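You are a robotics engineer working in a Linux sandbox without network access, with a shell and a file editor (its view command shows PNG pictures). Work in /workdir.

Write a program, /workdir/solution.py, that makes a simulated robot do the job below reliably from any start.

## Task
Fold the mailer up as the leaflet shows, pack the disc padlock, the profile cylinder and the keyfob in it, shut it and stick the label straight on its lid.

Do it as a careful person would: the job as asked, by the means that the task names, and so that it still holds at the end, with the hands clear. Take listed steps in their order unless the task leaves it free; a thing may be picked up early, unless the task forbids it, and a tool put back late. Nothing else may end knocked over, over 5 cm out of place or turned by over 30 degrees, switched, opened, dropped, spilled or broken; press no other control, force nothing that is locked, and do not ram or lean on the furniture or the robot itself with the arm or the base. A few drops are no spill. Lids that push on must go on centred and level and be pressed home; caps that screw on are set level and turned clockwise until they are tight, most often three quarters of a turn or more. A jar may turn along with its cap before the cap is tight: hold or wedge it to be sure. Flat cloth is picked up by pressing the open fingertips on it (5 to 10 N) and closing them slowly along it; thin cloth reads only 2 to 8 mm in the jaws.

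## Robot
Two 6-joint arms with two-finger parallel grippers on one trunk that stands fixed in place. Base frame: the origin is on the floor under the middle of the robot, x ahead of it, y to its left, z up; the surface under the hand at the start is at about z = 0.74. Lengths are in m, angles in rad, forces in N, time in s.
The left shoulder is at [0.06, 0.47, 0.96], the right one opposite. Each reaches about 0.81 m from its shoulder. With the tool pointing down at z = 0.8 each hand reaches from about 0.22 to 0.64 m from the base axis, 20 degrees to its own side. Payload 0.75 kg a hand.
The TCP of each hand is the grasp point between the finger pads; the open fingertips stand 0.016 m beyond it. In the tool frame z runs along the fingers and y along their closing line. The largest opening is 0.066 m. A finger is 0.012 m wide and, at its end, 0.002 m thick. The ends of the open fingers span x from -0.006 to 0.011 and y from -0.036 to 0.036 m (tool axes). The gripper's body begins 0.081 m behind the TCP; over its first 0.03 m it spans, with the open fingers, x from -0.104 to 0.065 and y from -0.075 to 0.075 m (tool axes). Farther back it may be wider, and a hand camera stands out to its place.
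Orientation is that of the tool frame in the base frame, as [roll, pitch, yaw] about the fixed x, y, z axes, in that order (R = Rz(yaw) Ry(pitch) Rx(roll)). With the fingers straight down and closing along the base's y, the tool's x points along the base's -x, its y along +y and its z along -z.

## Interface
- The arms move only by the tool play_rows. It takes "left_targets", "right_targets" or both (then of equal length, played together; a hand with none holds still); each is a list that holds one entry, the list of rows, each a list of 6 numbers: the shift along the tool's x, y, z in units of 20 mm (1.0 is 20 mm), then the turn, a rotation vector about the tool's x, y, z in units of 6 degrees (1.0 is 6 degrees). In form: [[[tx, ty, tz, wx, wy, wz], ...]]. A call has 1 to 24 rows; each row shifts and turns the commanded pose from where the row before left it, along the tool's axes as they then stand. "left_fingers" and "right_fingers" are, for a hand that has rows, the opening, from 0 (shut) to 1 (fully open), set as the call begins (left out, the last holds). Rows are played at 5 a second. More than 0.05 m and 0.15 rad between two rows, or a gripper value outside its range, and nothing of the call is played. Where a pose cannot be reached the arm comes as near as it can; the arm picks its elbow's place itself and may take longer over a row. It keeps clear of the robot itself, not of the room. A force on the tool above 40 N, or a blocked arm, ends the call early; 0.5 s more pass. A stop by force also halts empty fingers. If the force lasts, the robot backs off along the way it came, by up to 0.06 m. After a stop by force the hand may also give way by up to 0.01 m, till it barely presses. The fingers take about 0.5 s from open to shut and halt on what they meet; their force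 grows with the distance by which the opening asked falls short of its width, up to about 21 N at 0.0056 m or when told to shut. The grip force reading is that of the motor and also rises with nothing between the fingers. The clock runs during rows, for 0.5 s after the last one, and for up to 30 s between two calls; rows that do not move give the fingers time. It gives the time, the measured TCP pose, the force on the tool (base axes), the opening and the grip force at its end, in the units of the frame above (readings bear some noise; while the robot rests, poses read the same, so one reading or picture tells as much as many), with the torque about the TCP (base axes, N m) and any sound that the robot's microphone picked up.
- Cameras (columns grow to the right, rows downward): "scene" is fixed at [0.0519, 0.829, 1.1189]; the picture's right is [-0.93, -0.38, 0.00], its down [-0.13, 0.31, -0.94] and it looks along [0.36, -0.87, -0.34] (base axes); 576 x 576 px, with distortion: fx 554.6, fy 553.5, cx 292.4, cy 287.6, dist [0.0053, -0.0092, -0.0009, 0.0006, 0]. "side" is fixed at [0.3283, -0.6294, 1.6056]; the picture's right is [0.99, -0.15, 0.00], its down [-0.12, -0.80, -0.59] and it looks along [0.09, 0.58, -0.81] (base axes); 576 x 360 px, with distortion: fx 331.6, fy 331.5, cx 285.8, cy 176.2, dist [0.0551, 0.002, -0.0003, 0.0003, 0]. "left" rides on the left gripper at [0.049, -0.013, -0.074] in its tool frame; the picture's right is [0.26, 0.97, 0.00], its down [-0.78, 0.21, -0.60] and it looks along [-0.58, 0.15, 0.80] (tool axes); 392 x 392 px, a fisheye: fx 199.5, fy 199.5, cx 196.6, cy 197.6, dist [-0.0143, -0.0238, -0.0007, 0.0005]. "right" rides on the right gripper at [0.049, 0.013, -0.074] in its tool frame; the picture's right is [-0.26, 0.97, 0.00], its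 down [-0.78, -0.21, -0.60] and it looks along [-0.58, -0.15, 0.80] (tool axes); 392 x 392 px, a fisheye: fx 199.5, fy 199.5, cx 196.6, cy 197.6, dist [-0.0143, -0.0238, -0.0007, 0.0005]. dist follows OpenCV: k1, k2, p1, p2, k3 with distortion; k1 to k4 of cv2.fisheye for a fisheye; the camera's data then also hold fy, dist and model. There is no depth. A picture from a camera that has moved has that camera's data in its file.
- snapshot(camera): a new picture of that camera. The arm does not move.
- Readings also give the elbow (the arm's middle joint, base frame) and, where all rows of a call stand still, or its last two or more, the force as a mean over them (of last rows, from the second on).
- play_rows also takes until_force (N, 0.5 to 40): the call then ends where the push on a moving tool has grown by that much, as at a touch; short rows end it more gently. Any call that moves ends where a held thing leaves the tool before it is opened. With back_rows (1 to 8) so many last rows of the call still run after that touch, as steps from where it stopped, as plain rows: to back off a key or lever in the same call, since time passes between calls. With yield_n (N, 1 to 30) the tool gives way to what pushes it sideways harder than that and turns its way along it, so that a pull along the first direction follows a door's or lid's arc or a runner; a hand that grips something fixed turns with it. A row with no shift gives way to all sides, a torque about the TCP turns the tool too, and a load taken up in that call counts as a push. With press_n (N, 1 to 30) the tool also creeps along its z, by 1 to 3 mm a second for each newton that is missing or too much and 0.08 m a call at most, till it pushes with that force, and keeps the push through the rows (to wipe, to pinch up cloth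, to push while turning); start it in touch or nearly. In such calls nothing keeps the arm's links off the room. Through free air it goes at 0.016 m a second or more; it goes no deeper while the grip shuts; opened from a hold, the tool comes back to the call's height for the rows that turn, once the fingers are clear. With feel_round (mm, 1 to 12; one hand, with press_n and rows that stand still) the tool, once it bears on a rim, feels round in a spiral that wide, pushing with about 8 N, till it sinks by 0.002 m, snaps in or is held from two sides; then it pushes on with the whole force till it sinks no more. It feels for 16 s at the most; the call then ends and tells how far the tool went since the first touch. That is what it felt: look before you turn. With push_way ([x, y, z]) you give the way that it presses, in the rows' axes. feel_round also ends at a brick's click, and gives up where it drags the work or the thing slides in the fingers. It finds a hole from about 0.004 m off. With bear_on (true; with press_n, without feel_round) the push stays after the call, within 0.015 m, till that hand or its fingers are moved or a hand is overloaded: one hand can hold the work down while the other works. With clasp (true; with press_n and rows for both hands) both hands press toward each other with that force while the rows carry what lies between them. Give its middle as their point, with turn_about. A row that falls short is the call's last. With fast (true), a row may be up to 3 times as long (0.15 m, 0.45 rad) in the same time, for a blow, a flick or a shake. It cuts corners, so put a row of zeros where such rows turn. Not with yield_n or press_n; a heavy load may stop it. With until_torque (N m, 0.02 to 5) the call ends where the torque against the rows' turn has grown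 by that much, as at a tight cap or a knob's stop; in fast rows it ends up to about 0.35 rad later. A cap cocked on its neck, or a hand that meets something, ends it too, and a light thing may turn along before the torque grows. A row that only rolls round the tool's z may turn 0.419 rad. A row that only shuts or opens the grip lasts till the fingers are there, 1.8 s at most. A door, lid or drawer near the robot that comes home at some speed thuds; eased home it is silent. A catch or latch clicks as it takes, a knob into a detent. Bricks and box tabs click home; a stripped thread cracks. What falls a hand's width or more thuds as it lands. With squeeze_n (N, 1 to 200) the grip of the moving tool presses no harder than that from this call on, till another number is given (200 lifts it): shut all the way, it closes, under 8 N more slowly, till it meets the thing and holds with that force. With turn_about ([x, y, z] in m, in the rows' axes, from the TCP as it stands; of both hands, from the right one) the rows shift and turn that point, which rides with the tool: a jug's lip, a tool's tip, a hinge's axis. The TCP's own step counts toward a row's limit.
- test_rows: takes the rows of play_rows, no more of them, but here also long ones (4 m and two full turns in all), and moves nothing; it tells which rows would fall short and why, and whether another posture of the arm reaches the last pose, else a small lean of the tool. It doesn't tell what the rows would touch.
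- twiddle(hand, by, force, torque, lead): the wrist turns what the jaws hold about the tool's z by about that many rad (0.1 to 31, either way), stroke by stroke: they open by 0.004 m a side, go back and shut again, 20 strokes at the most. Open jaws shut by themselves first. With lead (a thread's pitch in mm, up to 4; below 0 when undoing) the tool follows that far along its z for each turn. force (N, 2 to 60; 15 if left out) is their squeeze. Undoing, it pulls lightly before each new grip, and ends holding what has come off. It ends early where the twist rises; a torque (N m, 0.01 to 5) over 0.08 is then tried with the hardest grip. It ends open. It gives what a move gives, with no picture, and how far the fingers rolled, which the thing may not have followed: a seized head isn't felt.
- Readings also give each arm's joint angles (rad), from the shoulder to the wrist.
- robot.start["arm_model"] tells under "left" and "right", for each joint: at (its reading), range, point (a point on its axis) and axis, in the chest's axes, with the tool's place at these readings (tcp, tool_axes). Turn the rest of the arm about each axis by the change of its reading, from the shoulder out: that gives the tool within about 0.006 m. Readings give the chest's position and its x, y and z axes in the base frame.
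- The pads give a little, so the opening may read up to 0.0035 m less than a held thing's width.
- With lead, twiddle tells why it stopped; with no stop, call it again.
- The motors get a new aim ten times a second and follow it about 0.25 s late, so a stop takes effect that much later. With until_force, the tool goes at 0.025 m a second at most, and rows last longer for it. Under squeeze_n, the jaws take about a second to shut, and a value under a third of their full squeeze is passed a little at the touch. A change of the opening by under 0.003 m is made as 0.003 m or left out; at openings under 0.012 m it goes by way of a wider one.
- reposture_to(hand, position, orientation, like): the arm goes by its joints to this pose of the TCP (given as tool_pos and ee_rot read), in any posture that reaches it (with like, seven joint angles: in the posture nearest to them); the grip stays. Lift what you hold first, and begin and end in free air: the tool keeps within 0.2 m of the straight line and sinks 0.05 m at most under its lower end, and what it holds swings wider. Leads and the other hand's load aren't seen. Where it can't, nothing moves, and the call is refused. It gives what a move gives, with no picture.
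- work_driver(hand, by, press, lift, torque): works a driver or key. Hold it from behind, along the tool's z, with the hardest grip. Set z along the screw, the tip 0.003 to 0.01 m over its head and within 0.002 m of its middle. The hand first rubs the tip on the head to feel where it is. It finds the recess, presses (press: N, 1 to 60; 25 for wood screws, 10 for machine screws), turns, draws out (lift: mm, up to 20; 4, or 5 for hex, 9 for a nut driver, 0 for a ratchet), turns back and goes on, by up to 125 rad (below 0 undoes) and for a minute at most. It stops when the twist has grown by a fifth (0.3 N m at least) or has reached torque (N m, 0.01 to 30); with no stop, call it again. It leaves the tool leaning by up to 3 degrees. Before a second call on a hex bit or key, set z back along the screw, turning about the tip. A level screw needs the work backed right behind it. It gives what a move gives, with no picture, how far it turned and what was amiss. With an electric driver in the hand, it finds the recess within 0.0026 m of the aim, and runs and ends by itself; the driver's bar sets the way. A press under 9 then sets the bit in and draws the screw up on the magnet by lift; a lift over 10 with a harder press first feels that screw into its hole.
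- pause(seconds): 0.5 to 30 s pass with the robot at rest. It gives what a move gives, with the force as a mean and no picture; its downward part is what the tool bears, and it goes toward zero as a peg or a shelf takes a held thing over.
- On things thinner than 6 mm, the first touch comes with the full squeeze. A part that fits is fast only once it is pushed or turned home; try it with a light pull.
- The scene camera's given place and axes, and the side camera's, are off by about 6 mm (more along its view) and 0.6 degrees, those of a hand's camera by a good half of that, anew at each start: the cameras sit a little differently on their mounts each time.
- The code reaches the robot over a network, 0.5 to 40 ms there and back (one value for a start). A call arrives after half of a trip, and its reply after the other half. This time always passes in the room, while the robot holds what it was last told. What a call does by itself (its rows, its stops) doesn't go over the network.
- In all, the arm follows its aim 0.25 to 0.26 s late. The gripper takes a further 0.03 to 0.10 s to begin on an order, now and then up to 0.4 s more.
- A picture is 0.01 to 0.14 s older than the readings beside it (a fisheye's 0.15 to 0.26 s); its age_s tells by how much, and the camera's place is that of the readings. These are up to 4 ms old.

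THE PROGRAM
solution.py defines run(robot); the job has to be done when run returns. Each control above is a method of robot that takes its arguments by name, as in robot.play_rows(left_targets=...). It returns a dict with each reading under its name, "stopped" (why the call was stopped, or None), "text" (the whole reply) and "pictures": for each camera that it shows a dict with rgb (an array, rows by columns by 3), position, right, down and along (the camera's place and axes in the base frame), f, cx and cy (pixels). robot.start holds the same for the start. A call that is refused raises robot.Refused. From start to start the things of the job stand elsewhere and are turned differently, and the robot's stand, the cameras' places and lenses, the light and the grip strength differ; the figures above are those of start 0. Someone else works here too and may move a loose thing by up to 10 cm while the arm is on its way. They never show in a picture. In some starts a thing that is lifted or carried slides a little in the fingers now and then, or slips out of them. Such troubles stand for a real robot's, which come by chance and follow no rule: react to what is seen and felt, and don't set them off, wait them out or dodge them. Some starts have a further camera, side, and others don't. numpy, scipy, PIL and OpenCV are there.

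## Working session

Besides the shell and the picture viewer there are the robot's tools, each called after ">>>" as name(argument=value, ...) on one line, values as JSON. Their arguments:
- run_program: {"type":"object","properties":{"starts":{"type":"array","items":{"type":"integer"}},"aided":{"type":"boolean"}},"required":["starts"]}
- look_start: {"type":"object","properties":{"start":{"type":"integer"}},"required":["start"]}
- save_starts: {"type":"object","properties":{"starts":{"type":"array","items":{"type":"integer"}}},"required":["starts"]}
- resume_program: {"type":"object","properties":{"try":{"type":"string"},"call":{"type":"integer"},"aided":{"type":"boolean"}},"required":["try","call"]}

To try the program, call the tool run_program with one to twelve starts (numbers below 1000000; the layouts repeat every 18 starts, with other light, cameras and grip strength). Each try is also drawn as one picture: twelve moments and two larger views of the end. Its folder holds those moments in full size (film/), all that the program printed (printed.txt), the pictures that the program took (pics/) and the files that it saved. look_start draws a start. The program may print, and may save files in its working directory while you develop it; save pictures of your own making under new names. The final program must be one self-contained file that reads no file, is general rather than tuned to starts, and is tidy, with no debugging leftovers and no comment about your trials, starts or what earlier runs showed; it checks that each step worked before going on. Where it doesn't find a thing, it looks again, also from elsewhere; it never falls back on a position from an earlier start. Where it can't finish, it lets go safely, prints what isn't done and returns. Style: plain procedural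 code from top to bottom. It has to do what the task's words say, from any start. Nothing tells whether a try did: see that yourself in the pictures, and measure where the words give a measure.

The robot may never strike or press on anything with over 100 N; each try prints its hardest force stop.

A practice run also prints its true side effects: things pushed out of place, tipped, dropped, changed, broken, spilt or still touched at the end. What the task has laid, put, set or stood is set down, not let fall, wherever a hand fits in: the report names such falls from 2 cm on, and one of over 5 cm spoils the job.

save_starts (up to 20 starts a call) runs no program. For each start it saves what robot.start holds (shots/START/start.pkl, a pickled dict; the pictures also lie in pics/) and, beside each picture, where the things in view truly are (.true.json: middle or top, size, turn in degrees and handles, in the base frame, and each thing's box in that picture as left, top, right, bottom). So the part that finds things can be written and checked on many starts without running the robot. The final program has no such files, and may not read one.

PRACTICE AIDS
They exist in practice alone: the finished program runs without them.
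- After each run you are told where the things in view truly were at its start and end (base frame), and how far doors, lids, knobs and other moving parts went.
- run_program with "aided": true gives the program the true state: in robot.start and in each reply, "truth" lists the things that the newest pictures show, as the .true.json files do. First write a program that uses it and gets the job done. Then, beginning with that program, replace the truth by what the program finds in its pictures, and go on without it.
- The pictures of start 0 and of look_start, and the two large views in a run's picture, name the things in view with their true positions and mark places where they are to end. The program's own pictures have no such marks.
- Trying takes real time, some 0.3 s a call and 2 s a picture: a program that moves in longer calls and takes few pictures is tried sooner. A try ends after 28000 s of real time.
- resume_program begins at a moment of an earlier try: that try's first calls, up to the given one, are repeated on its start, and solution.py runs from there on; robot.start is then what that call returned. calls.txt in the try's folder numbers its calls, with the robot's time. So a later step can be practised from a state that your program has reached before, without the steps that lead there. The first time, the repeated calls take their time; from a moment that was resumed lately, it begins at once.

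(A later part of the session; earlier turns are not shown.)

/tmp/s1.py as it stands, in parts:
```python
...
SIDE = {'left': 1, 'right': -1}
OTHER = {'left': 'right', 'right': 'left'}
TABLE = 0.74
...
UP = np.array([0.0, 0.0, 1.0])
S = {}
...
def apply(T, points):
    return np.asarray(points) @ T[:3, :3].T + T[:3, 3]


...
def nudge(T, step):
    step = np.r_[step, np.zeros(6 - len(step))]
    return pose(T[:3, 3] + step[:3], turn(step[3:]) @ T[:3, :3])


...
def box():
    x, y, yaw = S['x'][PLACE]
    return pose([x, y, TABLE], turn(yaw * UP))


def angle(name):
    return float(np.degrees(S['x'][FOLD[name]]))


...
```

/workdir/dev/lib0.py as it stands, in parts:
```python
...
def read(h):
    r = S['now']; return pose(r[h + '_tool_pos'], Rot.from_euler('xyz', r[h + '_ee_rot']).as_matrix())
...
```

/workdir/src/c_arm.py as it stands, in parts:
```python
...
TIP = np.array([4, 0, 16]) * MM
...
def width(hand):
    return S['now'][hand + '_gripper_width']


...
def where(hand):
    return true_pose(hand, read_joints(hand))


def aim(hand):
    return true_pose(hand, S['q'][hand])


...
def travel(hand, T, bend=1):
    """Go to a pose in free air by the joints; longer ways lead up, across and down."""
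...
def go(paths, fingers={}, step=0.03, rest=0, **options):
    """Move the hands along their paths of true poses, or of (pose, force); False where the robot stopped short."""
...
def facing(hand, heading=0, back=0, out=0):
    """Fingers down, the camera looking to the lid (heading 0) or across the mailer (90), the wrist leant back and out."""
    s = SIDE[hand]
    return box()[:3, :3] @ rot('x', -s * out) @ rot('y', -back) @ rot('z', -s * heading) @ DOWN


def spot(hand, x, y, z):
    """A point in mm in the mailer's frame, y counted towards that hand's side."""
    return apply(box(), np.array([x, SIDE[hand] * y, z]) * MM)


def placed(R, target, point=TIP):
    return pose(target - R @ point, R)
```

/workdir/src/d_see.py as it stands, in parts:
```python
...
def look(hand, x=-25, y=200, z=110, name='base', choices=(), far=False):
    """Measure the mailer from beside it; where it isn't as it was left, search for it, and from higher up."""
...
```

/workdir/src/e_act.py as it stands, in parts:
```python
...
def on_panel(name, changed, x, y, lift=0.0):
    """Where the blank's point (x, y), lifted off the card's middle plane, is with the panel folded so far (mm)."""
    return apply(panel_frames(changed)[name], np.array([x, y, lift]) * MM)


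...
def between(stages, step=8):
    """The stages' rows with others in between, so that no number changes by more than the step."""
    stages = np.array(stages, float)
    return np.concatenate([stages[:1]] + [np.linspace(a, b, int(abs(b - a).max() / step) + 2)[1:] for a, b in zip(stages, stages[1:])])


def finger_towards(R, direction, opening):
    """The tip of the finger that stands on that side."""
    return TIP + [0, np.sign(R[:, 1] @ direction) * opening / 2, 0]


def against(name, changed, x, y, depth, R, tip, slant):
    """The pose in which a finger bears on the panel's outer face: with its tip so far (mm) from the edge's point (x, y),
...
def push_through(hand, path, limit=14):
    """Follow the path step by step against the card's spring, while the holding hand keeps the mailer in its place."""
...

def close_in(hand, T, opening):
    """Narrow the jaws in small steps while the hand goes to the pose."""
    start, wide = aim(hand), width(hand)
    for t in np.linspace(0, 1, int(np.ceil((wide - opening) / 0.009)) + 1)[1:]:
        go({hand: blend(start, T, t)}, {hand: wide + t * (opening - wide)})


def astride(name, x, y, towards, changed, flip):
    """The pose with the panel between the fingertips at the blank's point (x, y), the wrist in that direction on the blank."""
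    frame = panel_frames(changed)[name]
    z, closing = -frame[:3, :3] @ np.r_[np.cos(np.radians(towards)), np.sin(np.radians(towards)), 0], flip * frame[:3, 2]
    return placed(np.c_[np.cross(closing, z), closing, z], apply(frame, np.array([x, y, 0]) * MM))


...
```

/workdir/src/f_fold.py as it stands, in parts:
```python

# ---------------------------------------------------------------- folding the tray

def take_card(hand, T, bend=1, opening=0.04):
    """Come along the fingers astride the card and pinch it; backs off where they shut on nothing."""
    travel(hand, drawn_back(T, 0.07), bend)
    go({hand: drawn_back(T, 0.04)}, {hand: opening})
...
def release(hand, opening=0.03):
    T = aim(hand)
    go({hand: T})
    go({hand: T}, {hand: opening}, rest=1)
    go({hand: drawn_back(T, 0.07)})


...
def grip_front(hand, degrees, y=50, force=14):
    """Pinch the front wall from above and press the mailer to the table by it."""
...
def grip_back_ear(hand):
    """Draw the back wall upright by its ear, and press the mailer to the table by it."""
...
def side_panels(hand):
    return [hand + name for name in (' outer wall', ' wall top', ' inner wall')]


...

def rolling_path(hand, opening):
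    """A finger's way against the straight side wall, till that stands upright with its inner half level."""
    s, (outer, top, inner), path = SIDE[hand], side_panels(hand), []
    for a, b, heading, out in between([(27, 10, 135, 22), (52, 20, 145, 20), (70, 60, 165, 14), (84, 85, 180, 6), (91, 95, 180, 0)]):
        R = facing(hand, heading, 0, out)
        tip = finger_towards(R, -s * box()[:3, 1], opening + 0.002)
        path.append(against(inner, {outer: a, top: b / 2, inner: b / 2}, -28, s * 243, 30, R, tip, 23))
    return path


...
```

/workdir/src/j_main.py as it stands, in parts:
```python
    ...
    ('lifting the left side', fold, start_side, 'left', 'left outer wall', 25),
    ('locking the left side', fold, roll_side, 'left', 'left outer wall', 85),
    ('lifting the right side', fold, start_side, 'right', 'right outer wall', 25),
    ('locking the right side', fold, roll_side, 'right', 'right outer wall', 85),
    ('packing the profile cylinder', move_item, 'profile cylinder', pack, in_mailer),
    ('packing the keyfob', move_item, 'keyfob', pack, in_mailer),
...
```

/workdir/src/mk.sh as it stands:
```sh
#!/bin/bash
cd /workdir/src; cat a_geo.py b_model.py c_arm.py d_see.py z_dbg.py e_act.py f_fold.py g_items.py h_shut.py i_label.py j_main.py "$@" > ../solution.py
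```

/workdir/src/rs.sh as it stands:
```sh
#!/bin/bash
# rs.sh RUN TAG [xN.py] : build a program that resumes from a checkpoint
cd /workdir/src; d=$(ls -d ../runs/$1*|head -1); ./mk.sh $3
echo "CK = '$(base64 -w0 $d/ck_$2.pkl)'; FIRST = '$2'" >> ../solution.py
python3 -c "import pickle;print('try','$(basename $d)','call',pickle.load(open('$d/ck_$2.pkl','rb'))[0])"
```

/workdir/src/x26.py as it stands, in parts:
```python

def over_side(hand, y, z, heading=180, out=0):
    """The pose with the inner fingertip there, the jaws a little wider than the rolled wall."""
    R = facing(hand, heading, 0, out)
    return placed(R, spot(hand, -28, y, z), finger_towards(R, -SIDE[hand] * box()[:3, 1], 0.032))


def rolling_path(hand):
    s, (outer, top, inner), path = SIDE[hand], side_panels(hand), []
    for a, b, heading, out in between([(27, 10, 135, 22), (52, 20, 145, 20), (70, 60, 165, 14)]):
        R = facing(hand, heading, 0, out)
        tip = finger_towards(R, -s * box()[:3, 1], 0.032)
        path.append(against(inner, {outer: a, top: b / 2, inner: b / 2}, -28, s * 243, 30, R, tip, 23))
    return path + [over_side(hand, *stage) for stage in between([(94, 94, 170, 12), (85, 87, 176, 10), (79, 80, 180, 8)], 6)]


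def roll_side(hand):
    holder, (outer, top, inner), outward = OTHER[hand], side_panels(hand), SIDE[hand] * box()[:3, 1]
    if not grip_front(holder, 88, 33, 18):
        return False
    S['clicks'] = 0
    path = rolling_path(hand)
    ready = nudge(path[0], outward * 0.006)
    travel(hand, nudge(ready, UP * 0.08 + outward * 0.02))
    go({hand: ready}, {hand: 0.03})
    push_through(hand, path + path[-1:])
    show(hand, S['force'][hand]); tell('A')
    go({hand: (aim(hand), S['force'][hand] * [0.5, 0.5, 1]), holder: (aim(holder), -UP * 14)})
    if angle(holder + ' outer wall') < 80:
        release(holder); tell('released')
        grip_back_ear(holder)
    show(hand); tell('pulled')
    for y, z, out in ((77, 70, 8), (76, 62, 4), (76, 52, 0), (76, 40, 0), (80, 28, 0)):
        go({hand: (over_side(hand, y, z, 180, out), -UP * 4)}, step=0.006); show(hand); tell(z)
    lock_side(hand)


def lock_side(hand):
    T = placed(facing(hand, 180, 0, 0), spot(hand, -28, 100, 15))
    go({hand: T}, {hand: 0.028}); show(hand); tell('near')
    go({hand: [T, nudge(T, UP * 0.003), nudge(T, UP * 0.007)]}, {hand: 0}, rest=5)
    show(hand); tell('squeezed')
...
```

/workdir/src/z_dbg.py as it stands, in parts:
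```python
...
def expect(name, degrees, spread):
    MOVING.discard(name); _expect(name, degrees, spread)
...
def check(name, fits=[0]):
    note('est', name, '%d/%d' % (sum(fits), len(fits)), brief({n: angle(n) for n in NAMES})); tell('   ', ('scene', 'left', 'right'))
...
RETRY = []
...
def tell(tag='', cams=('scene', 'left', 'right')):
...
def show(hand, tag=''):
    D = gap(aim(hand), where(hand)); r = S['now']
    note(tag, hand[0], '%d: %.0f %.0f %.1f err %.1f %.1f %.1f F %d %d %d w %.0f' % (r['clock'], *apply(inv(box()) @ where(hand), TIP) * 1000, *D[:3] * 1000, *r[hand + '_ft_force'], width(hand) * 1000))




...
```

```bash
cd /workdir/src; cp f_fold.py old/f_fold_v3.py; python3 - <<'E'
s=open('f_fold.py').read()
a=s.index('def rolling_path'); 
new='''def over_side(hand, y, z, heading=180, out=0):
    """The pose with the inner fingertip there and the jaws across the side wall."""
    R = facing(hand, heading, 0, out)
    return placed(R, spot(hand, -28, y, z), finger_towards(R, -SIDE[hand] * box()[:3, 1], ASTRIDE + 0.002))


def rolling_path(hand):
    """A finger's way against the straight side wall, till that stands upright with its inner half nearly level."""
    s, (outer, top, inner), path = SIDE[hand], side_panels(hand), []
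    for a, b, heading, out in between([(27, 10, 135, 22), (52, 20, 145, 20), (70, 60, 165, 14)]):
        R = facing(hand, heading, 0, out)
        tip = finger_towards(R, -s * box()[:3, 1], ASTRIDE + 0.002)
        path.append(against(inner, {outer: a, top: b / 2, inner: b / 2}, -28, s * 243, 30, R, tip, 23))
    return path + [over_side(hand, *stage) for stage in between([(94, 94, 170, 12), (85, 87, 176, 10), (79, 80, 180, 8)], 6)]


def righting_path(hand):
    """The way of the jaws astride a side wall that was rolled before and has sprung back."""
    s, outer, path = SIDE[hand], hand + ' outer wall', []
    for lean, in between([(np.clip(96 - angle(outer), 15, 48),), (0,)], 6):
        R = facing(hand, 180 - 1.2 * lean, 0.2 * lean, 0.75 * lean)
        tip = finger_towards(R, s * box()[:3, 1], ASTRIDE)
        path.append(placed(R, on_panel(outer, {outer: 90 - lean}, -28, s * 165, -2), tip))
    return path


def roll_side(hand):
    """Push the side wall up and over the ears; bend its top from close by, which later drives its tabs into their slots."""
    holder, (outer, top, inner), outward = OTHER[hand], side_panels(hand), SIDE[hand] * box()[:3, 1]
    first, sprung, S['clicks'] = angle(holder + ' outer wall') < 80, angle(top) + angle(inner) > 50, 0
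    if first and sprung:
        grip_back_ear(holder)
        release(holder)
    if not grip_front(holder, 88, 33, 18):
        return
    path = righting_path(hand) if sprung else rolling_path(hand)
    ready = nudge(path[0], outward * 0.006)
    travel(hand, nudge(ready, UP * 0.08 + outward * 0.02))
    go({hand: ready}, {hand: ASTRIDE})
    if push_through(hand, path + path[-1:]):
        go({hand: (aim(hand), S['force'][hand] * [0.5, 0.5, 1]), holder: (aim(holder), -UP * 14)})
        tell('level') #dbg
        if first:
            release(holder)
            grip_back_ear(holder)
        stages = [(77, 70, 180, 8), (76, 62, 180, 4), (76, 52, 180, 0), (76, 40, 180, 0), (80, 28, 180, 0)][sprung:]
        if go({hand: [(over_side(hand, *stage), -UP * 4) for stage in stages]}, step=0.004):
            tell('astride') #dbg
            lock_side(hand)
    for name, degrees in zip(side_panels(hand), (90, 80, 100) if S['clicks'] else (50, 50, 60)):
        expect(name, degrees, 0 if S['clicks'] else 8)
    for name in (hand + ' front ear', hand + ' back ear'):
        expect(name, 90, 0 if S['clicks'] else 4)
    release(hand, ASTRIDE)
    release(holder)


def lock_side(hand):
    """Squeeze the rolled wall so that its tabs cross the floor, then drag them down till both have clicked."""
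    for height in (15, 19, 12):
        T = placed(facing(hand, 180, 0, 0), spot(hand, -28, 100, height))
        go({hand: T}, {hand: ASTRIDE})
        go({hand: [T, nudge(T, UP * 0.003), nudge(T, UP * 0.007)]}, {hand: 0}, rest=5)
        show(hand) #dbg
        if width(hand) < 0.013:
            T = where(hand)
            go({hand: T}, {hand: 0}, rest=2, squeeze_n=6)
            for depth in np.arange(0.004, apply(T, TIP)[2] - TABLE - 0.003, 0.004):
                if S['clicks'] >= 2 or not go({hand: (nudge(T, -UP * depth), -UP * 8)}, rest=1):
                    break
                show(hand, S['clicks']) #dbg
        go({hand: where(hand)}, {hand: max(0.022, width(hand) + 0.006)}, squeeze_n=200)
        if S['clicks']:
            break
        go({hand: nudge(aim(hand), UP * 0.008)})


def press_side(hand):
    """Press on the rolled wall's top, so that its tabs go all the way home."""
    T = placed(facing(hand, 90, 0, 0), spot(hand, -10, 98, 71))
    travel(hand, nudge(T, UP * 0.03))
    go({hand: nudge(T, UP * 0.008)}, {hand: 0.05})
    for force in (19, 24, 28):
        go({hand: [T, (T, -UP * force)]}, step=0.004, rest=1)
        show(hand, S['clicks']) #dbg
        go({hand: [T, nudge(T, UP * 0.008)]})
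        if S['clicks'] >= 2:
            break
    go({hand: nudge(T, UP * 0.04)})
    for name in side_panels(hand) + [hand + ' front ear', hand + ' back ear']:
        expect(name, 90, 0)
    tell('pressed') #dbg
    return S['clicks'] >= 2


def fold(step, hand, name, least, seen_from=-25):
    """Do a folding step and look at it from both sides, again and again till the panel is seen at that angle at least."""
    choices = [{name: degrees} for degrees in (0, 18, 36, 54, 72, 90)]
    if step is roll_side:
        choices = [dict(zip(side_panels(hand), degrees)) for degrees in ((40, 4, 8), (45, 18, 30), (35, 20, 65), (50, 50, 60), (90, 80, 100))]
    for _ in range(4):
        step(hand)
        pictures = look(hand, seen_from, name=name, choices=choices), look(OTHER[hand], seen_from)
        fits = np.concatenate([picture['fits'][name] for picture in pictures])
        check(name, fits) #dbg
        if angle(name) >= least and fits.sum() >= 0.45 * len(fits):
            return True
        RETRY.append(name) #dbg
    return False
'''
s=s[:a]+new
s=s.replace('''# ---------------------------------------------------------------- folding the tray
''','''# ---------------------------------------------------------------- folding the tray

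ASTRIDE = 0.03

''')
open('f_fold.py','w').write(s)
s=open('e_act.py').read()
a=s.index('def close_in'); b=s.index('def astride')
open('e_act.py','w').write(s[:a]+s[b:])
s=open('j_main.py').read()
s=s.replace("""    ('locking the left side', fold, roll_side, 'left', 'left outer wall', 85),
""","""    ('rolling the left side in', fold, roll_side, 'left', 'left outer wall', 85),
    ('locking the left side', press_side, 'left'),
""").replace("""    ('locking the right side', fold, roll_side, 'right', 'right outer wall', 85),
""","""    ('rolling the right side in', fold, roll_side, 'right', 'right outer wall', 85),
    ('locking the right side', press_side, 'right'),
""")
open('j_main.py','w').write(s)
E
./mk.sh; python3 fake.py 3 2>&1 | awk '/step 10/,0'; ./rs.sh 058_start3 11
```

```text
== step 10
== step 11
   413.5 REPOSE tuck left 13 [-27.  99. 100.]
== step 12
   415.7 REPOSE left wing left 9 [-21. 187. 109.]
   415.7 REPOSE lid left 8 [-11. 133. 105.]
   416.4 CLOSE lid left 1 [-10.  98.  79.]
   416.4 CLOSE left wing left -1 [-10.  98.  79.]
   421.4 CLOSE lid left 7 [-10.  98.  71.]
   421.4 CLOSE left wing left 7 [-10.  98.  71.]
   422.3 CLOSE tuck left 6 [-10.  98. 111.]
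== step 13
   422.3 REPOSE lid left 7 [-10.  98. 111.]
   422.3 REPOSE tuck left 6 [-10.  98. 111.]
   422.3 REPOSE left wing left 6 [-10.  98. 111.]
   441.8 CLOSE tuck right 8 [ -38. -110.  119.]
== step 14
   484.8 REPOSE tuck right 13 [-27. -99. 100.]
== step 15
   487.0 REPOSE lid right 13 [ -13. -103.  156.]
   487.0 REPOSE right wing right 14 [ -13. -102.  148.]
   487.7 CLOSE lid right 1 [-10. -98.  79.]
   487.7 CLOSE right wing right 1 [-10. -98.  79.]
   493.6 CLOSE tuck right 6 [-10. -98. 111.]
== step 16
   509.6 CLOSE lid left 6 [  2. -54.  23.]
   509.6 CLOSE tuck left 8 [ -5. -42.  71.]
== step 17
   516.1 REPOSE tuck left 10 [-11. -31. 117.]
   527.3 CLOSE tuck left 8 [-10. 123.  92.]
   527.3 CLOSE left wing left 2 [-10. 217.  57.]
   532.1 CLOSE lid left 6 [ 2. 53. 23.]
== step 18
   538.4 REPOSE tuck left 9 [-11.  30. 117.]
   554.6 CLOSE lid left 7 [ 2.  0. 19.]
   560.0 CLOSE lid left 8 [-3.  0. 57.]
== step 19
== step 20
== step 21
   644.7 CLOSE lid left 1 [-35.   0.  68.]
   644.7 CLOSE tuck left 2 [-35.   0.  68.]
== step 22
   652.8 CLOSE feeder right 9 [  90. -358.   79.]
time 719.7 retries []
calls 879 time 719.7
try 058_start3 call 540
```

```bash
cd /workdir/src; wc -l *.py; cat mk.sh rs.sh; cat f_fold.py
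```

```text
    74 a_geo.py
    78 b_model.py
   220 c_arm.py
   335 d_see.py
   179 e_act.py
   274 f_fold.py
    42 fake.py
   196 g_items.py
    98 h_shut.py
   132 i_label.py
    61 j_main.py
    39 x16.py
    16 x17.py
     1 x18.py
     6 x19.py
    18 x20.py
    19 x21.py
    25 x22.py
    43 x23.py
    18 x24.py
    18 x25.py
    56 x26.py
   166 z_dbg.py
  2114 total
#!/bin/bash
cd /workdir/src; cat a_geo.py b_model.py c_arm.py d_see.py z_dbg.py e_act.py f_fold.py g_items.py h_shut.py i_label.py j_main.py "$@" > ../solution.py
#!/bin/bash
# rs.sh RUN TAG [xN.py] : build a program that resumes from a checkpoint
cd /workdir/src; d=$(ls -d ../runs/$1*|head -1); ./mk.sh $3
echo "CK = '$(base64 -w0 $d/ck_$2.pkl)'; FIRST = '$2'" >> ../solution.py
python3 -c "import pickle;print('try','$(basename $d)','call',pickle.load(open('$d/ck_$2.pkl','rb'))[0])"


# ---------------------------------------------------------------- folding the tray

ASTRIDE = 0.03


def take_card(hand, T, bend=1, opening=0.04):
    """Come along the fingers astride the card and pinch it; backs off where they shut on nothing."""
    travel(hand, drawn_back(T, 0.07), bend)
    go({hand: drawn_back(T, 0.04)}, {hand: opening})
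    go({hand: T})
    if pinch(hand, T):
        return True
    release(hand, opening)
    return False


def release(hand, opening=0.03):
    T = aim(hand)
    go({hand: T})
    go({hand: T}, {hand: opening}, rest=1)
    go({hand: drawn_back(T, 0.07)})


def take_flap(name, x, edge, T, held_at):
    """Flick a flap on the left off the table and pinch it, while the right hand holds the blank down."""
    hold('right', *held_at)
    flick('left', name, x, edge, facing('left', 0, 0, 16), {name: 1}, 80)
    scoop('left', name, x, edge, T)
    if pinch('left', T):
        return True
    release('left', OPENING)
    let_go('right')
    return False


def raise_back_wall(hand):
    """Lead the lid by its wing far over the base, so that the back wall springs back to upright."""
    grip = ('left wing', 195, 125, 1, ('back', 'lid', 'left wing'))
    if angle('back') < 15:
        path = steer(*grip, [(88, 0, 0, 50), (88, 40, 0, 35), (88, 88, 0, 15), (88, 44, 0, 25)])
        if not take_flap('left wing', 200, 150.6, path[0], (155, 65, 35)):
            return
        let_go('right')
        hold('right', -20, 60, 30)
        go({hand: path})
        let_go('right')
        start = (88, 44, 0, 25)
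    else:
        start = (88, *map(angle, grip[4]))
        if not take_card(hand, steer(*grip, [start])[0], -1):
            return
    hold('right', -15, 168, 40)
    go({hand: steer(*grip, [start, (88, 90, 0, 10), (88, 130, 0, -12), (88, 153, 0, -28)])})
    wait(25)
    tell('top') #dbg
    go({hand: steer(*grip, [(88, 153, 0, -28), (88, 130, 3, -12), (88, 98, 18, 0), (88, 88, 8, 5)])})
    release(hand, 0.04)
    let_go('right')
    for name, degrees in (('back', 82), ('lid', 7), ('left wing', 4), ('left back ear', -8), ('right back ear', -8)):
        expect(name, degrees, 4)


def raise_front_wall(hand):
    """Lead the front wall by its ear far over the base."""
    grip = ('left front ear', -106, 130, -1, ('front', 'left front ear'))
    if angle('front') < 25:
        path = steer(*grip, [(90, 0, 50), (110, 40, 30), (130, 80, 0)])
        if not take_flap('left front ear', -95, 158.4, path[0], (-22, 22, 24, 0, 0, 170)):
            return
        go({hand: path[:-1]})
        let_go('right')
    elif not take_card(hand, steer(*grip, [(130, *map(angle, grip[4]))])[0], -1):
        return
    hold('right', -15, 178, 40)
    path = steer(*grip, [(130, 92, -10), (120, 110, -30), (110, 130, -40), (100, 150, -40)])
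    go({hand: steer(*grip, [(130, 80, 0), (130, 92, -10)])[:-1] + path})
    insist(hand, path[-1])
    wait(25)
    tell('top') #dbg
    go({hand: path[::-1]})
    release(hand, 0.04)
    let_go('right')
    for name, degrees in (('front', 84), ('left front ear', -6), ('right front ear', -6)):
        expect(name, degrees, 4)


def grip_front(hand, degrees, y=50, force=14):
    """Pinch the front wall from above and press the mailer to the table by it."""
    R = facing(hand, 90, 0, 35)
    found, held = (placed(R, on_panel('front', {'front': a}, -108, SIDE[hand] * y)) for a in (angle('front'), degrees))
    if not take_card(hand, found):
        return False
    go({hand: [held, (held, -UP * force)]})
    return True


def grip_back_ear(hand):
    """Draw the back wall upright by its ear, and press the mailer to the table by it."""
    name = hand + ' back ear'
    frames = [panel_frames({'back': a, name: 90})[name] for a in np.linspace(angle('back'), 89, 4)]
    upright = placed(facing(hand, 180, 26, -3), apply(frames[-1], np.array([106, SIDE[hand] * 138, 0]) * MM))
    path = [frame @ inv(frames[-1]) @ upright for frame in frames]
    if take_card(hand, path[0]):
        go({hand: path[1:] + [(path[-1], -UP * 12)]})
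        expect('back', 89, 3)


def fold_back_ear(hand):
    name, path = hand + ' back ear', []
    for degrees, z, heading, back, out in between([(-33, 32, 90, 7, 56), (35, 30, 75, 20, 55), (80, 26, 60, 34, 46),
                                                   (120, 22, 45, 42, 33), (163, 18, 45, 42, 32)], 12):
        R = facing(hand, heading, back, out)
        push = panel_frames({name: degrees})[name][:3, 2]
        path.append(placed(R, on_panel(name, {name: degrees}, 61.5 + z, SIDE[hand] * 146, -1.5), leading(R, push)))
    hold(OTHER[hand], -15, 170, 42)
    travel(hand, nudge(drawn_back(path[0], 0.07), UP * 0.04), -1)
    go({hand: [drawn_back(path[0], 0.03), path[0]]}, {hand: 0})
    go({hand: path})
    insist(hand, path[-1])
    wait(2)
    go({hand: [path[-2], path[-3], drawn_back(path[-3], 0.11)]})
    let_go(OTHER[hand])
    expect(name, 90, 6)


def fold_front_ear(hand):
    name, R = hand + ' front ear', facing(hand, 0, 5, 12)
    path = [placed(R, on_panel(name, {'front': 85, name: degrees}, -118, SIDE[hand] * 138, -12) - UP * 0.008)
            for degrees, in between([(-25,), (172,)], 12)]
    if not grip_front(OTHER[hand], 85):
        return
    travel(hand, nudge(path[0], UP * 0.07))
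    go({hand: nudge(path[0], UP * 0.03)}, {hand: 0})
    go({hand: path})
    wait(2)
    go({hand: path[::-1][:8] + [nudge(path[-9], UP * 0.06)]})
    release(OTHER[hand])
    expect(name, 90, 6)


def side_panels(hand):
    return [hand + name for name in (' outer wall', ' wall top', ' inner wall')]


def start_side(hand):
    """Tip the tray to get under the flat side wall, and bend that up so that it stays off the table."""
    s, holder, chain = SIDE[hand], OTHER[hand], side_panels(hand)
    if not grip_front(holder, 88):
        return
    held = aim(holder)
    go({holder: nudge(held, UP * 0.02 + box()[:3, 0] * 0.004)}, step=0.008)
    path = steer(chain[2], -38, s * 222, -s, chain, [(s * 95, 0, 25, 25), (s * 100, 45, 15, 15), (s * 105, 85, 8, 8)])
    scoop(hand, chain[2], -38, 243, path[0])
    go({holder: [held, (held, -UP * 14)]}, step=0.005)
    go({hand: path[0]})
    if pinch(hand, path[0]):
        go({hand: path + path[::-1][:7]})
        for name, degrees in zip(chain, (40, 4, 8)):
            expect(name, degrees, 6)
    release(hand, 0.04)
    release(holder)


def over_side(hand, y, z, heading=180, out=0):
    """The pose with the inner fingertip there and the jaws across the side wall."""
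    R = facing(hand, heading, 0, out)
    return placed(R, spot(hand, -28, y, z), finger_towards(R, -SIDE[hand] * box()[:3, 1], ASTRIDE + 0.002))


def rolling_path(hand):
    """A finger's way against the straight side wall, till that stands upright with its inner half nearly level."""
    s, (outer, top, inner), path = SIDE[hand], side_panels(hand), []
    for a, b, heading, out in between([(27, 10, 135, 22), (52, 20, 145, 20), (70, 60, 165, 14)]):
        R = facing(hand, heading, 0, out)
        tip = finger_towards(R, -s * box()[:3, 1], ASTRIDE + 0.002)
        path.append(against(inner, {outer: a, top: b / 2, inner: b / 2}, -28, s * 243, 30, R, tip, 23))
    return path + [over_side(hand, *stage) for stage in between([(94, 94, 170, 12), (85, 87, 176, 10), (79, 80, 180, 8)], 6)]


def righting_path(hand):
    """The way of the jaws astride a side wall that was rolled before and has sprung back."""
    s, outer, path = SIDE[hand], hand + ' outer wall', []
    for lean, in between([(np.clip(96 - angle(outer), 15, 48),), (0,)], 6):
        R = facing(hand, 180 - 1.2 * lean, 0.2 * lean, 0.75 * lean)
        tip = finger_towards(R, s * box()[:3, 1], ASTRIDE)
        path.append(placed(R, on_panel(outer, {outer: 90 - lean}, -28, s * 165, -2), tip))
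    return path


def roll_side(hand):
    """Push the side wall up and over the ears; bend its top from close by, which later drives its tabs into their slots."""
    holder, (outer, top, inner), outward = OTHER[hand], side_panels(hand), SIDE[hand] * box()[:3, 1]
    first, sprung, S['clicks'] = angle(holder + ' outer wall') < 80, angle(top) + angle(inner) > 50, 0
    if first and sprung:
        grip_back_ear(holder)
        release(holder)
    if not grip_front(holder, 88, 33, 18):
        return
    path = righting_path(hand) if sprung else rolling_path(hand)
    ready = nudge(path[0], outward * 0.006)
    travel(hand, nudge(ready, UP * 0.08 + outward * 0.02))
    go({hand: ready}, {hand: ASTRIDE})
    if push_through(hand, path + path[-1:]):
        go({hand: (aim(hand), S['force'][hand] * [0.5, 0.5, 1]), holder: (aim(holder), -UP * 14)})
        tell('level') #dbg
        if first:
            release(holder)
            grip_back_ear(holder)
        stages = [(77, 70, 180, 8), (76, 62, 180, 4), (76, 52, 180, 0), (76, 40, 180, 0), (80, 28, 180, 0)][sprung:]
        if go({hand: [(over_side(hand, *stage), -UP * 4) for stage in stages]}, step=0.004):
            tell('astride') #dbg
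            lock_side(hand)
    for name, degrees in zip(side_panels(hand), (90, 80, 100) if S['clicks'] else (50, 50, 60)):
        expect(name, degrees, 0 if S['clicks'] else 8)
    for name in (hand + ' front ear', hand + ' back ear'):
        expect(name, 90, 0 if S['clicks'] else 4)
    release(hand, ASTRIDE)
    release(holder)


def lock_side(hand):
    """Squeeze the rolled wall so that its tabs cross the floor, then drag them down till both have clicked."""
    for height in (15, 19, 12):
        T = placed(facing(hand, 180, 0, 0), spot(hand, -28, 100, height))
        go({hand: T}, {hand: ASTRIDE})
        go({hand: [T, nudge(T, UP * 0.003), nudge(T, UP * 0.007)]}, {hand: 0}, rest=5)
        show(hand) #dbg
        if width(hand) < 0.013:
            T = where(hand)
            go({hand: T}, {hand: 0}, rest=2, squeeze_n=6)
            for depth in np.arange(0.004, apply(T, TIP)[2] - TABLE - 0.003, 0.004):
                if S['clicks'] >= 2 or not go({hand: (nudge(T, -UP * depth), -UP * 8)}, rest=1):
                    break
                show(hand, S['clicks']) #dbg
        go({hand: where(hand)}, {hand: max(0.022, width(hand) + 0.006)}, squeeze_n=200)
        if S['clicks']:
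            break
        go({hand: nudge(aim(hand), UP * 0.008)})


def press_side(hand):
    """Press on the rolled wall's top, so that its tabs go all the way home."""
    T = placed(facing(hand, 90, 0, 0), spot(hand, -10, 98, 71))
    travel(hand, nudge(T, UP * 0.03))
    go({hand: nudge(T, UP * 0.008)}, {hand: 0.05})
    for force in (19, 24, 28):
        go({hand: [T, (T, -UP * force)]}, step=0.004, rest=1)
        show(hand, S['clicks']) #dbg
        go({hand: [T, nudge(T, UP * 0.008)]})
        if S['clicks'] >= 2:
            break
    go({hand: nudge(T, UP * 0.04)})
    for name in side_panels(hand) + [hand + ' front ear', hand + ' back ear']:
        expect(name, 90, 0)
    tell('pressed') #dbg
    return S['clicks'] >= 2


def fold(step, hand, name, least, seen_from=-25):
    """Do a folding step and look at it from both sides, again and again till the panel is seen at that angle at least."""
    choices = [{name: degrees} for degrees in (0, 18, 36, 54, 72, 90)]
    if step is roll_side:
        choices = [dict(zip(side_panels(hand), degrees)) for degrees in ((40, 4, 8), (45, 18, 30), (35, 20, 65), (50, 50, 60), (90, 80, 100))]
    for _ in range(4):
        step(hand)
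        pictures = look(hand, seen_from, name=name, choices=choices), look(OTHER[hand], seen_from)
        fits = np.concatenate([picture['fits'][name] for picture in pictures])
        check(name, fits) #dbg
        if angle(name) >= least and fits.sum() >= 0.45 * len(fits):
            return True
        RETRY.append(name) #dbg
    return False
```

```bash
cd /workdir/src; cat a_geo.py b_model.py
```

```text
import numpy as np
import cv2
from scipy.spatial.transform import Rotation

HANDS = ('left', 'right')
SIDE = {'left': 1, 'right': -1}
OTHER = {'left': 'right', 'right': 'left'}
TABLE = 0.74
CARD = 0.003
MM = 0.001
UP = np.array([0.0, 0.0, 1.0])
S = {}


# ---------------------------------------------------------------- geometry

def turn(vector):
    return cv2.Rodrigues(np.asarray(vector, float))[0]


def rot(axis, degrees):
    return turn(np.radians(degrees) * np.eye(3)['xyz'.index(axis)])


def rotvec(R):
    return Rotation.from_matrix(R).as_rotvec()


def pose(p, R=np.eye(3)):
    T = np.eye(4)
    T[:3, :3], T[:3, 3] = R, p
    return T


def inv(T):
    return pose(-T[:3, :3].T @ T[:3, 3], T[:3, :3].T)


def apply(T, points):
    return np.asarray(points) @ T[:3, :3].T + T[:3, 3]


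def gap(A, B):
    """Shift and turn from pose A to pose B, in base axes."""
    return np.r_[B[:3, 3] - A[:3, 3], rotvec(B[:3, :3] @ A[:3, :3].T)]


def nudge(T, step):
    step = np.r_[step, np.zeros(6 - len(step))]
    return pose(T[:3, 3] + step[:3], turn(step[3:]) @ T[:3, :3])


def blend(A, B, t):
    return nudge(A, t * gap(A, B))


def unit(v):
    return v / (np.linalg.norm(v, axis=-1, keepdims=True) + 1e-12)


def nearest_rotation(M):
    u, _, v = np.linalg.svd(M)
    return u @ v


def inside(polygon, points):
    hit = np.zeros(points.shape[:-1], bool)
    x, y = points[..., 0], points[..., 1]
    for a, b in zip(polygon, np.roll(polygon, -1, 0)):
        if a[1] != b[1]:
            hit ^= ((a[1] > y) != (b[1] > y)) & (x < a[0] + (y - a[1]) * (b[0] - a[0]) / (b[1] - a[1]))
    return hit


# ---------------------------------------------------------------- the mailer
# Its frame lies under the middle of the base, x towards the lid, y to the left. Outlines are in mm on the flat blank.

def mirror_x(points):
    return [(-x, y) for x, y in points[::-1]]


def mirror_y(points):
    return [(x, -y) for x, y in points[::-1]]


def make_panels():
    """name: (parent, point on the crease, axis of the crease, outline)"""
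    ear = [(65, 100), (127, 100), (124.4, 133.8), (110.7, 158.4), (68.5, 158.4), (65, 155)]
    wing = [(131.5, 92), (243, 92), (222, 150.6), (183, 150.6), (165.5, 139.7), (149, 126), (137.3, 110.5)]
    tuck = [(309.6, 70), (306.3, 78.3), (300.5, 84.7), (290, 88), (248.3, 88)]
    front = [(-61.5, 100), (-128.5, 100), (-128.5, 12), (-120, 8)]
    panels = {
        'base': (None, (0, 0), (0, 0), [(-61.5, -103.2), (61.5, -103.2), (61.5, 103.2), (-61.5, 103.2)]),
        'back': ('base', (61.5, 0), (0, -1), [(61.5, -100), (128.6, -100), (128.6, 100), (61.5, 100)]),
        'front': ('base', (-61.5, 0), (0, 1), front + [(-117.5, 0)] + mirror_y(front)),
        'lid': ('back', (128.6, 0), (0, -1), [(128.6, -92), (248.3, -92), (248.3, 92), (128.6, 92)]),
        'tuck': ('lid', (248.3, 0), (0, -1), tuck + mirror_y(tuck)),
    }
    for side, s in SIDE.items():
        for name, parent, y, outline in (
                ('outer wall', 'base', 103.2, [(-62.6, 103.2), (62.6, 103.2), (62.6, 172), (-62.6, 172)]),
                ('wall top', side + ' outer wall', 170.2, [(-58.4, 170.2), (58.4, 170.2), (58.4, 177), (-58.4, 177)]),
                ('inner wall', side + ' wall top', 177, [(-58.4, 177), (58.4, 177), (55.4, 243), (-55.4, 243)]),
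                ('back ear', 'back', 100, ear), ('front ear', 'front', 100, mirror_x(ear)), ('wing', 'lid', 92, wing)):
            panels[side + ' ' + name] = (parent, (0, s * y), (s, 0), outline if s > 0 else mirror_y(outline))
    return {n: (parent, np.r_[point, 0] * MM, np.r_[axis, 0.0], np.array(outline) * MM)
            for n, (parent, point, axis, outline) in panels.items()}


PANELS = make_panels()
NAMES = list(PANELS)
SLOTS = np.array([(x, y) for x in (-32.3, 32.3) for y in (-97.5, 97.5)]) * MM

# What is estimated: per arm six joint offsets and a shift of its foot, the mailer's x, y and yaw, and its fold angles.
OFFSETS = {'left': slice(0, 6), 'right': slice(9, 15)}
FOOT = {'left': slice(6, 9), 'right': slice(15, 18)}
PLACE = slice(18, 21)
FOLD = {name: 21 + i for i, name in enumerate(NAMES)}


def box():
    x, y, yaw = S['x'][PLACE]
    return pose([x, y, TABLE], turn(yaw * UP))


def angle(name):
    return float(np.degrees(S['x'][FOLD[name]]))


def panel_frames(changed={}):
    """For each panel, the pose that takes points of the flat blank's middle plane to the base frame."""
    frames = {}
    for name, (parent, point, axis, _) in PANELS.items():
        R = turn(np.radians(changed.get(name, angle(name))) * axis)
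        frames[name] = frames[parent] @ pose(point - R @ point, R) if parent else box() @ pose(UP * CARD / 2)
    return frames


def believe(index, value, spread):
    S['x'][index] = value
    S['P'][index, :] = S['P'][:, index] = 0
    S['P'][index, index] = np.diag(np.square(spread)) if np.ndim(spread) else spread ** 2


def expect(name, degrees, spread):
    believe(FOLD[name], np.radians(degrees), np.radians(spread))


def may_have_slid(distance):
    S['P'][PLACE, PLACE] += np.diag([distance, distance, distance / 0.12]) ** 2
```

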